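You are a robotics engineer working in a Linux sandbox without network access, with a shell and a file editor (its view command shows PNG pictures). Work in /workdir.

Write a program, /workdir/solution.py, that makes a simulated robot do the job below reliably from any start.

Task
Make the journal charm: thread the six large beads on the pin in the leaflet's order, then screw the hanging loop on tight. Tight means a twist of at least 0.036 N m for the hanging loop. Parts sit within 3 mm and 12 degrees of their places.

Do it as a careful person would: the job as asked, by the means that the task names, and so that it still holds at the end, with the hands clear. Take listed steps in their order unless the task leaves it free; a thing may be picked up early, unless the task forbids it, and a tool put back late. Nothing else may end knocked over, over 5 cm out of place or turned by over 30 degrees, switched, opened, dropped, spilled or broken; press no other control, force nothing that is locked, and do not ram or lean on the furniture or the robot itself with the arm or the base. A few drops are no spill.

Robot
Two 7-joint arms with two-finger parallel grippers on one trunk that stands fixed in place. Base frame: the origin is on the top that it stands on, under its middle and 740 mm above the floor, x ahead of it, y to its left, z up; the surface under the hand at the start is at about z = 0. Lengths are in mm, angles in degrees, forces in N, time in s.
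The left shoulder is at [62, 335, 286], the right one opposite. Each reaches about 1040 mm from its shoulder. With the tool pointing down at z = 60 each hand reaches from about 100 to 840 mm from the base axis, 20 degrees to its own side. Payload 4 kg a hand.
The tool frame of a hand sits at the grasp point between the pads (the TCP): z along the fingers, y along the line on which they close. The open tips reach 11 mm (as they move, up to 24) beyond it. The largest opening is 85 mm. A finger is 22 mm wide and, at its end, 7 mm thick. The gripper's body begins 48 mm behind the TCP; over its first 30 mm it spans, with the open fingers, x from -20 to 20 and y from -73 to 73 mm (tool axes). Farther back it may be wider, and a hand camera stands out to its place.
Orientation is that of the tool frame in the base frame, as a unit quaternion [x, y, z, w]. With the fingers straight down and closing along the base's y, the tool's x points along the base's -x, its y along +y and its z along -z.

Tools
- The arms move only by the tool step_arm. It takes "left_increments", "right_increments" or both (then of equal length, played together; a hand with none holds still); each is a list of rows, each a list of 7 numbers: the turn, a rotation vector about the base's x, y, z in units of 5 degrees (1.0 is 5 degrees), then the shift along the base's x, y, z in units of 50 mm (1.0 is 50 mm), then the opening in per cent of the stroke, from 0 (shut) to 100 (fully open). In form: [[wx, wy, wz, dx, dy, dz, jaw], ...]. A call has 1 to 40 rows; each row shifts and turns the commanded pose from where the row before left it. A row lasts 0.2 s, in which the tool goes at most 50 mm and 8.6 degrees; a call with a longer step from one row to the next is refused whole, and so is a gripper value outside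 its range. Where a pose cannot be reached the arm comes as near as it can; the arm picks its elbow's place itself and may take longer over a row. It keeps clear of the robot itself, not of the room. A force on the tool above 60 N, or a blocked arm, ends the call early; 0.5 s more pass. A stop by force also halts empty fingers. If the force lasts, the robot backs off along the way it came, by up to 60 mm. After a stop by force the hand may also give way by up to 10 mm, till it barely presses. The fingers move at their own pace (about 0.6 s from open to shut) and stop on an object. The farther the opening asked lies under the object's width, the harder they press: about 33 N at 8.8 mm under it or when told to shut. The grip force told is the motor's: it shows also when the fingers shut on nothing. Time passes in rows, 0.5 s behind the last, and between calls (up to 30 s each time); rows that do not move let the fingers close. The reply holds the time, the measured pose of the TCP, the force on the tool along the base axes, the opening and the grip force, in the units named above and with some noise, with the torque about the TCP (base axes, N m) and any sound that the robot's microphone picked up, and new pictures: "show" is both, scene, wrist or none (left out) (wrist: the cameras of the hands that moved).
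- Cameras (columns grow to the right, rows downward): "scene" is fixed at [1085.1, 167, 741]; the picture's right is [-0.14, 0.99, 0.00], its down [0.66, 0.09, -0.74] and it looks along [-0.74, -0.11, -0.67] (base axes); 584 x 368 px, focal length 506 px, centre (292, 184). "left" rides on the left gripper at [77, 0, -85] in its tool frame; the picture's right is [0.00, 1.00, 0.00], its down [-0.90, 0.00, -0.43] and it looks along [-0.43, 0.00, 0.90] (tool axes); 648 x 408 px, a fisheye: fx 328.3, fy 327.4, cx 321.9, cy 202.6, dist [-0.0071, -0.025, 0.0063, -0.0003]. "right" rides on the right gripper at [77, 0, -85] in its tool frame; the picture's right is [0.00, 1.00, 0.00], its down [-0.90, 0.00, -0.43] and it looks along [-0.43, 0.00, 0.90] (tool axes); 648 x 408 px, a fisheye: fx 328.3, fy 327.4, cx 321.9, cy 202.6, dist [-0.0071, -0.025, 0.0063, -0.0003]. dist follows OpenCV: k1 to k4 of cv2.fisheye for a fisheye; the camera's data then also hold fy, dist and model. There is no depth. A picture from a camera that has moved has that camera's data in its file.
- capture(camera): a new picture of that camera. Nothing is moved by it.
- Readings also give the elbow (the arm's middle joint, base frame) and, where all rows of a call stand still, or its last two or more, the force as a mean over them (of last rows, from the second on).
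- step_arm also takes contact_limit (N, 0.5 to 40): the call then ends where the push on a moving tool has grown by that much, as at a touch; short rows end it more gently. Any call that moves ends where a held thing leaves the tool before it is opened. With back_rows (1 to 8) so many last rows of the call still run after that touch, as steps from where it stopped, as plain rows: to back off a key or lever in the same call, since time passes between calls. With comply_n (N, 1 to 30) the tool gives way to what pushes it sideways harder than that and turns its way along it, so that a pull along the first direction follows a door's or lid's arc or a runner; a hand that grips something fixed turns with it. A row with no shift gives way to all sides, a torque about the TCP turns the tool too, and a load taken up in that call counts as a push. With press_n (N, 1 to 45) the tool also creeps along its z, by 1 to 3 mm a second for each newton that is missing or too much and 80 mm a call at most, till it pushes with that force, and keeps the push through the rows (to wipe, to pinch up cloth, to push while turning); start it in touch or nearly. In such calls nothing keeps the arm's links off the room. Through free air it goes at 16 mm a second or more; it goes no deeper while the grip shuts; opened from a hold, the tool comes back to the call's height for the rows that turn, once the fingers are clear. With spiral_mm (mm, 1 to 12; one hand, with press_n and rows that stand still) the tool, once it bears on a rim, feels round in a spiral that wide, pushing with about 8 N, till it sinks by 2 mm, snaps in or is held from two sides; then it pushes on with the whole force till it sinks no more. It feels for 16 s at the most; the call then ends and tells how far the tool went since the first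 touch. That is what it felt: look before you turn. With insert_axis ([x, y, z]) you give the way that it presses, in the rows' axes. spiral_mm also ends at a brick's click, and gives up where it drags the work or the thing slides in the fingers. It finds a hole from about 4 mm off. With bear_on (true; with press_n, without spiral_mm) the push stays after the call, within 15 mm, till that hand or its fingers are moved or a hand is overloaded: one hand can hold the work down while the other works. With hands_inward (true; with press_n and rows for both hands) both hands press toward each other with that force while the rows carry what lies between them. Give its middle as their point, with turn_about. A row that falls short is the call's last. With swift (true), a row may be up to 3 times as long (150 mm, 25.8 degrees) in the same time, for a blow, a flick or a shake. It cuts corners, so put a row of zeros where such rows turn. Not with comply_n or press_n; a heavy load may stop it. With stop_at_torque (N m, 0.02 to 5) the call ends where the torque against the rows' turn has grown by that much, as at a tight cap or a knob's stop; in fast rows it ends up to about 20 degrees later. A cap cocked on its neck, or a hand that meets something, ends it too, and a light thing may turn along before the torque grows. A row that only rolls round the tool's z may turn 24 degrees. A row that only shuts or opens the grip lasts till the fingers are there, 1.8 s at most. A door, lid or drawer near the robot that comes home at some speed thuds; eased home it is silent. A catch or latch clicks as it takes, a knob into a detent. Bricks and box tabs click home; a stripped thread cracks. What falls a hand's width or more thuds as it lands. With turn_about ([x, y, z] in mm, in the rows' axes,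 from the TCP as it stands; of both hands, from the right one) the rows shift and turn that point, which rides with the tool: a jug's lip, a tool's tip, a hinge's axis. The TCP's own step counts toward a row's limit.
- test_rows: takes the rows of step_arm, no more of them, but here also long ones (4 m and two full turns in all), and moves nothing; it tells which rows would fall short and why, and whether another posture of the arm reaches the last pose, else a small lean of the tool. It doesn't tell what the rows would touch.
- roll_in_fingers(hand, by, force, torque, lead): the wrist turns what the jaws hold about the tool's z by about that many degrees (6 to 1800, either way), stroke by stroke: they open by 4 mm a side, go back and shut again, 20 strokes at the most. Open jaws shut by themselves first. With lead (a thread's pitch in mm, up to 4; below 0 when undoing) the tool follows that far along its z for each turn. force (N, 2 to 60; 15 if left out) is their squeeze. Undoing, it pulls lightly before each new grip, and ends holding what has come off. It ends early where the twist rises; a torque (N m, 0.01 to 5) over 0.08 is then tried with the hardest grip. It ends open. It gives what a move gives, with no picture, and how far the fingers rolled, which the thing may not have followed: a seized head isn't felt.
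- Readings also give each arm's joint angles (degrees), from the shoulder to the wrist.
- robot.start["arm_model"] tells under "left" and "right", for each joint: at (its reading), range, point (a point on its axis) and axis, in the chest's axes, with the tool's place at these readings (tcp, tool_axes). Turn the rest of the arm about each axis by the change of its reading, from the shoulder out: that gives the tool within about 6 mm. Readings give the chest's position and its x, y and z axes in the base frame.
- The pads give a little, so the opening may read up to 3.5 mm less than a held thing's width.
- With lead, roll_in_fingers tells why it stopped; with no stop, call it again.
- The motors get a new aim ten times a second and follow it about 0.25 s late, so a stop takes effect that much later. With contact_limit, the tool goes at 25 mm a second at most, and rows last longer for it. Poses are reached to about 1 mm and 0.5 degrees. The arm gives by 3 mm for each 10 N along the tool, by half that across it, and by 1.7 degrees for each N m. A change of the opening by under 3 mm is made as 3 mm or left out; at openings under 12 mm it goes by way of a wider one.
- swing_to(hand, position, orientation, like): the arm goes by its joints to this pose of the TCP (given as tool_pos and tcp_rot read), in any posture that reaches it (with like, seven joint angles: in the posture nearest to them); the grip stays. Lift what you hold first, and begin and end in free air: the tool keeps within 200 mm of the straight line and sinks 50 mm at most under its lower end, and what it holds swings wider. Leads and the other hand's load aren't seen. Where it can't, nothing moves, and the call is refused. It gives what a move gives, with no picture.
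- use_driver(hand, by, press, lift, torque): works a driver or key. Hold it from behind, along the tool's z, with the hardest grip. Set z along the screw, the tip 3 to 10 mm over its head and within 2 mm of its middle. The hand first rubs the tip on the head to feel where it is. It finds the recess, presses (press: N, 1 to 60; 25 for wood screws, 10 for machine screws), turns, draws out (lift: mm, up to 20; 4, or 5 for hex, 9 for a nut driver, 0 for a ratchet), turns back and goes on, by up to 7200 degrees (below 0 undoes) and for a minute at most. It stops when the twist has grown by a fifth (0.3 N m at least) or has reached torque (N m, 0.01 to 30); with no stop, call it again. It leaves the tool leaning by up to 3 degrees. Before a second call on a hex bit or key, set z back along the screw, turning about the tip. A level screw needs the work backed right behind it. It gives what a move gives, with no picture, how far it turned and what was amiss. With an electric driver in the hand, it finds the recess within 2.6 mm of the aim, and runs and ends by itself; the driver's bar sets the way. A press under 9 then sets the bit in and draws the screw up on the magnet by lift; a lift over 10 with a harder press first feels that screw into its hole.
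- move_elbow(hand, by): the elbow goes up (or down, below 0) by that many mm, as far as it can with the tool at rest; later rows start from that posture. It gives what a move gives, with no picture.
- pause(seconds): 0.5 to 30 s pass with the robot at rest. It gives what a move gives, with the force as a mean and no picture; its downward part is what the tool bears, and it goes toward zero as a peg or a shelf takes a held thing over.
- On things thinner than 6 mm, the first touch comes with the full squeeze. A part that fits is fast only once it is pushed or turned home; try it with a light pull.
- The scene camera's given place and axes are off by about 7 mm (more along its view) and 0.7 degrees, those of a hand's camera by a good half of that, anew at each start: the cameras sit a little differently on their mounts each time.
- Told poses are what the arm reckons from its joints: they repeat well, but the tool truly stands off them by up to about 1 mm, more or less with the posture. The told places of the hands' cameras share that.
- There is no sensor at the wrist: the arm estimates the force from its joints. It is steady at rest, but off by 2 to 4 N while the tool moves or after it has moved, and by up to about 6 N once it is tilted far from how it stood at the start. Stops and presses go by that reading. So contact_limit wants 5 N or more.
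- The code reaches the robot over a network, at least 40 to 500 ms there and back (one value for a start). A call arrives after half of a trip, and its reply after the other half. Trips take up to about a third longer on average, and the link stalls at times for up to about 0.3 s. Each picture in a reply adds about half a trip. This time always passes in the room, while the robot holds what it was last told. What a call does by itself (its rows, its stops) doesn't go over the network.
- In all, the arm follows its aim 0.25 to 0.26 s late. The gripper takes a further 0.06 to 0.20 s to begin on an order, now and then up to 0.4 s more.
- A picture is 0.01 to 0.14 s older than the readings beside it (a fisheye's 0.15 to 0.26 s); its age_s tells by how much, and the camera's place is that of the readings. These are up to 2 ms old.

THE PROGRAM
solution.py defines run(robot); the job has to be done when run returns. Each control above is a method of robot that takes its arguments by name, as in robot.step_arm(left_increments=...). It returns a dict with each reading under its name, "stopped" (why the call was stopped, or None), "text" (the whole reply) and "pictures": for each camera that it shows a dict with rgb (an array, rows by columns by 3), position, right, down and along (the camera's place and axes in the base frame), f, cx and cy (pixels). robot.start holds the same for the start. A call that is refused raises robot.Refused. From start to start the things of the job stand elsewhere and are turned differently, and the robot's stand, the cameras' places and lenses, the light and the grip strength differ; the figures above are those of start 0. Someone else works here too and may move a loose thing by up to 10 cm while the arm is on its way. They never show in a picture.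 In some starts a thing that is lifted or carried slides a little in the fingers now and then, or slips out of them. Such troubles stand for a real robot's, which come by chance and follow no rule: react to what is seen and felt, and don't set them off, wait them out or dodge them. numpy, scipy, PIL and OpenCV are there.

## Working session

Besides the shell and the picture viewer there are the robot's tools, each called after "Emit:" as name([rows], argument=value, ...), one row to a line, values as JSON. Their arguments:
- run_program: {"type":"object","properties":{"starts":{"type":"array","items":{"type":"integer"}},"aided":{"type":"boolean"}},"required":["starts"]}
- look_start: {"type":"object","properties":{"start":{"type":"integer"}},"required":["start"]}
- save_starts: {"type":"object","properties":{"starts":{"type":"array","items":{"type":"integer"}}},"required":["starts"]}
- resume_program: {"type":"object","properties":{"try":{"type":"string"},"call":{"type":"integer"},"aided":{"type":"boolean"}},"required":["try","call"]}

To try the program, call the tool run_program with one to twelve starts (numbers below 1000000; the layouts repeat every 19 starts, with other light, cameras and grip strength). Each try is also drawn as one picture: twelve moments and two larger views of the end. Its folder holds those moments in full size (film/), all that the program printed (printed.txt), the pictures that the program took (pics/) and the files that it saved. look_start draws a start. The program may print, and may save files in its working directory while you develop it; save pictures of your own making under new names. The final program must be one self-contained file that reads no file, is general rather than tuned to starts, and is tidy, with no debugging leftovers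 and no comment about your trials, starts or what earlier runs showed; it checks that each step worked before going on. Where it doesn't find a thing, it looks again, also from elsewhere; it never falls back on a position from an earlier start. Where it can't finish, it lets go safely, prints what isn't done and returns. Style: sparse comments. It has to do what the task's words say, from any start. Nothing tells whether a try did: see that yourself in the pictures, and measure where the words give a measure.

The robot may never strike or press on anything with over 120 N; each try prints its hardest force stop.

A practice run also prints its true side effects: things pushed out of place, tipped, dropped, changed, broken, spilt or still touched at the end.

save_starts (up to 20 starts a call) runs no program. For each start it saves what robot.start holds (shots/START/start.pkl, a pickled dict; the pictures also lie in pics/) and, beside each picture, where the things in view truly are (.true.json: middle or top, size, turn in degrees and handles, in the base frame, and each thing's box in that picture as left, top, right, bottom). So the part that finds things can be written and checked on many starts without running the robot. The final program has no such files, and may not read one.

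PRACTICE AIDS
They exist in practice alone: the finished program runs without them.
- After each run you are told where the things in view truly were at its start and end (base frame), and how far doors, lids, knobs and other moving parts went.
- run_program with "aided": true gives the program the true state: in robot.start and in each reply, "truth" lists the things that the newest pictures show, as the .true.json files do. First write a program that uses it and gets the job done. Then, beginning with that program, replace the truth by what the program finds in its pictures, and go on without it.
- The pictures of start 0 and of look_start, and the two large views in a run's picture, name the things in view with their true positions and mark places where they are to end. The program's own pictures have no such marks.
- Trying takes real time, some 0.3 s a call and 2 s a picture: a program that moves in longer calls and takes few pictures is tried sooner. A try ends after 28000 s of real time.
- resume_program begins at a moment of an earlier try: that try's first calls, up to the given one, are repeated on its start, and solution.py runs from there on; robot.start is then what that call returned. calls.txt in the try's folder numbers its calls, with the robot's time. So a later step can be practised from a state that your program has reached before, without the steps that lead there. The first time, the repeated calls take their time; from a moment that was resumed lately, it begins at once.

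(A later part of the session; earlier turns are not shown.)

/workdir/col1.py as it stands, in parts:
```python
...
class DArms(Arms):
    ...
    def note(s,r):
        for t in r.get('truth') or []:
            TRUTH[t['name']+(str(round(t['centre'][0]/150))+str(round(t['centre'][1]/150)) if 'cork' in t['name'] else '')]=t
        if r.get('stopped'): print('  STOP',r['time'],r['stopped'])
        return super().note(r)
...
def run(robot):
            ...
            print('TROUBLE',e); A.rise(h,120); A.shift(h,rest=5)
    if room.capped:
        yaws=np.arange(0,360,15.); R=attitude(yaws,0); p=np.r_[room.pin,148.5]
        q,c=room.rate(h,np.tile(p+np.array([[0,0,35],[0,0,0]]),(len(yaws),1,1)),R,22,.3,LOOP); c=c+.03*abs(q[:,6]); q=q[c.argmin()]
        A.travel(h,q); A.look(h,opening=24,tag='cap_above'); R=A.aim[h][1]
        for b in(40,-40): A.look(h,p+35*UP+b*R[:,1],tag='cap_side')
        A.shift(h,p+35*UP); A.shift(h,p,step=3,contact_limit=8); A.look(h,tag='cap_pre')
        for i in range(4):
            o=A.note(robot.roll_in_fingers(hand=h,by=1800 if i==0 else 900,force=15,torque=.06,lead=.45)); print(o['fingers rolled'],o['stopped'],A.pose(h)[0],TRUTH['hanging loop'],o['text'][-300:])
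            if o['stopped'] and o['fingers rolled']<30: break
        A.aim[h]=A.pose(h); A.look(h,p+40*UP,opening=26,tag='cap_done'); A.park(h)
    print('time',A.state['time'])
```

View /workdir/runs/010_start0/film.png

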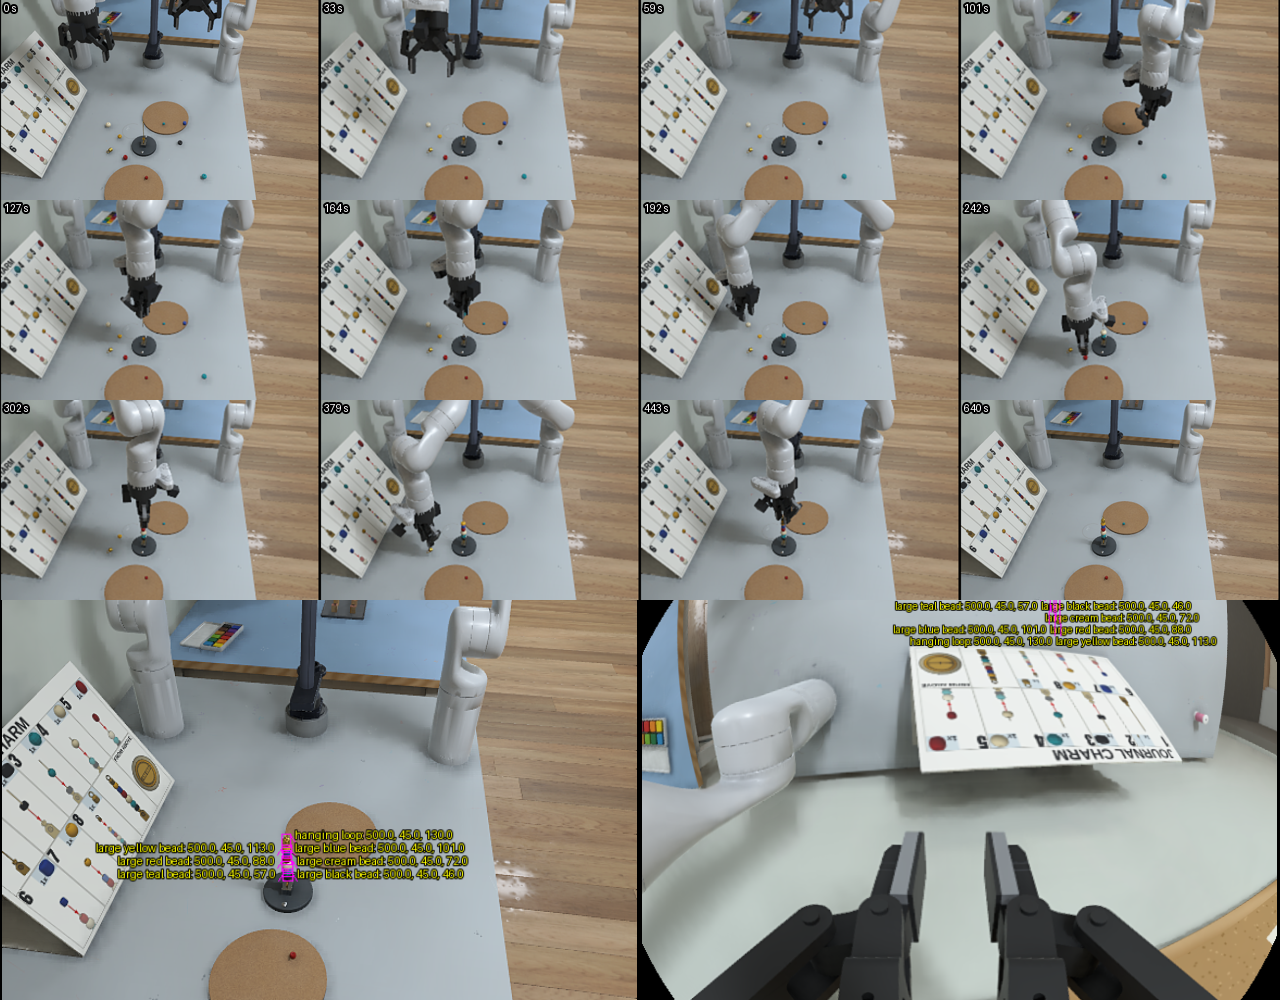

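```bash
cd /workdir && sed -i "s/,TRUTH\['hanging loop'\],o\['text'\]\[-300:\])/,TRUTH['hanging loop']['centre'])/; s/print('  STOP',r\['time'\],r\['stopped'\])/print('  STOP',r['time'],r['stopped'][:110])/" col1.py && cat src/a_base.py src/b_room.py src/c_cam.py src/e_arms.py col1.py > solution.py; python -c "import solution"
```

```text
(no output)
```

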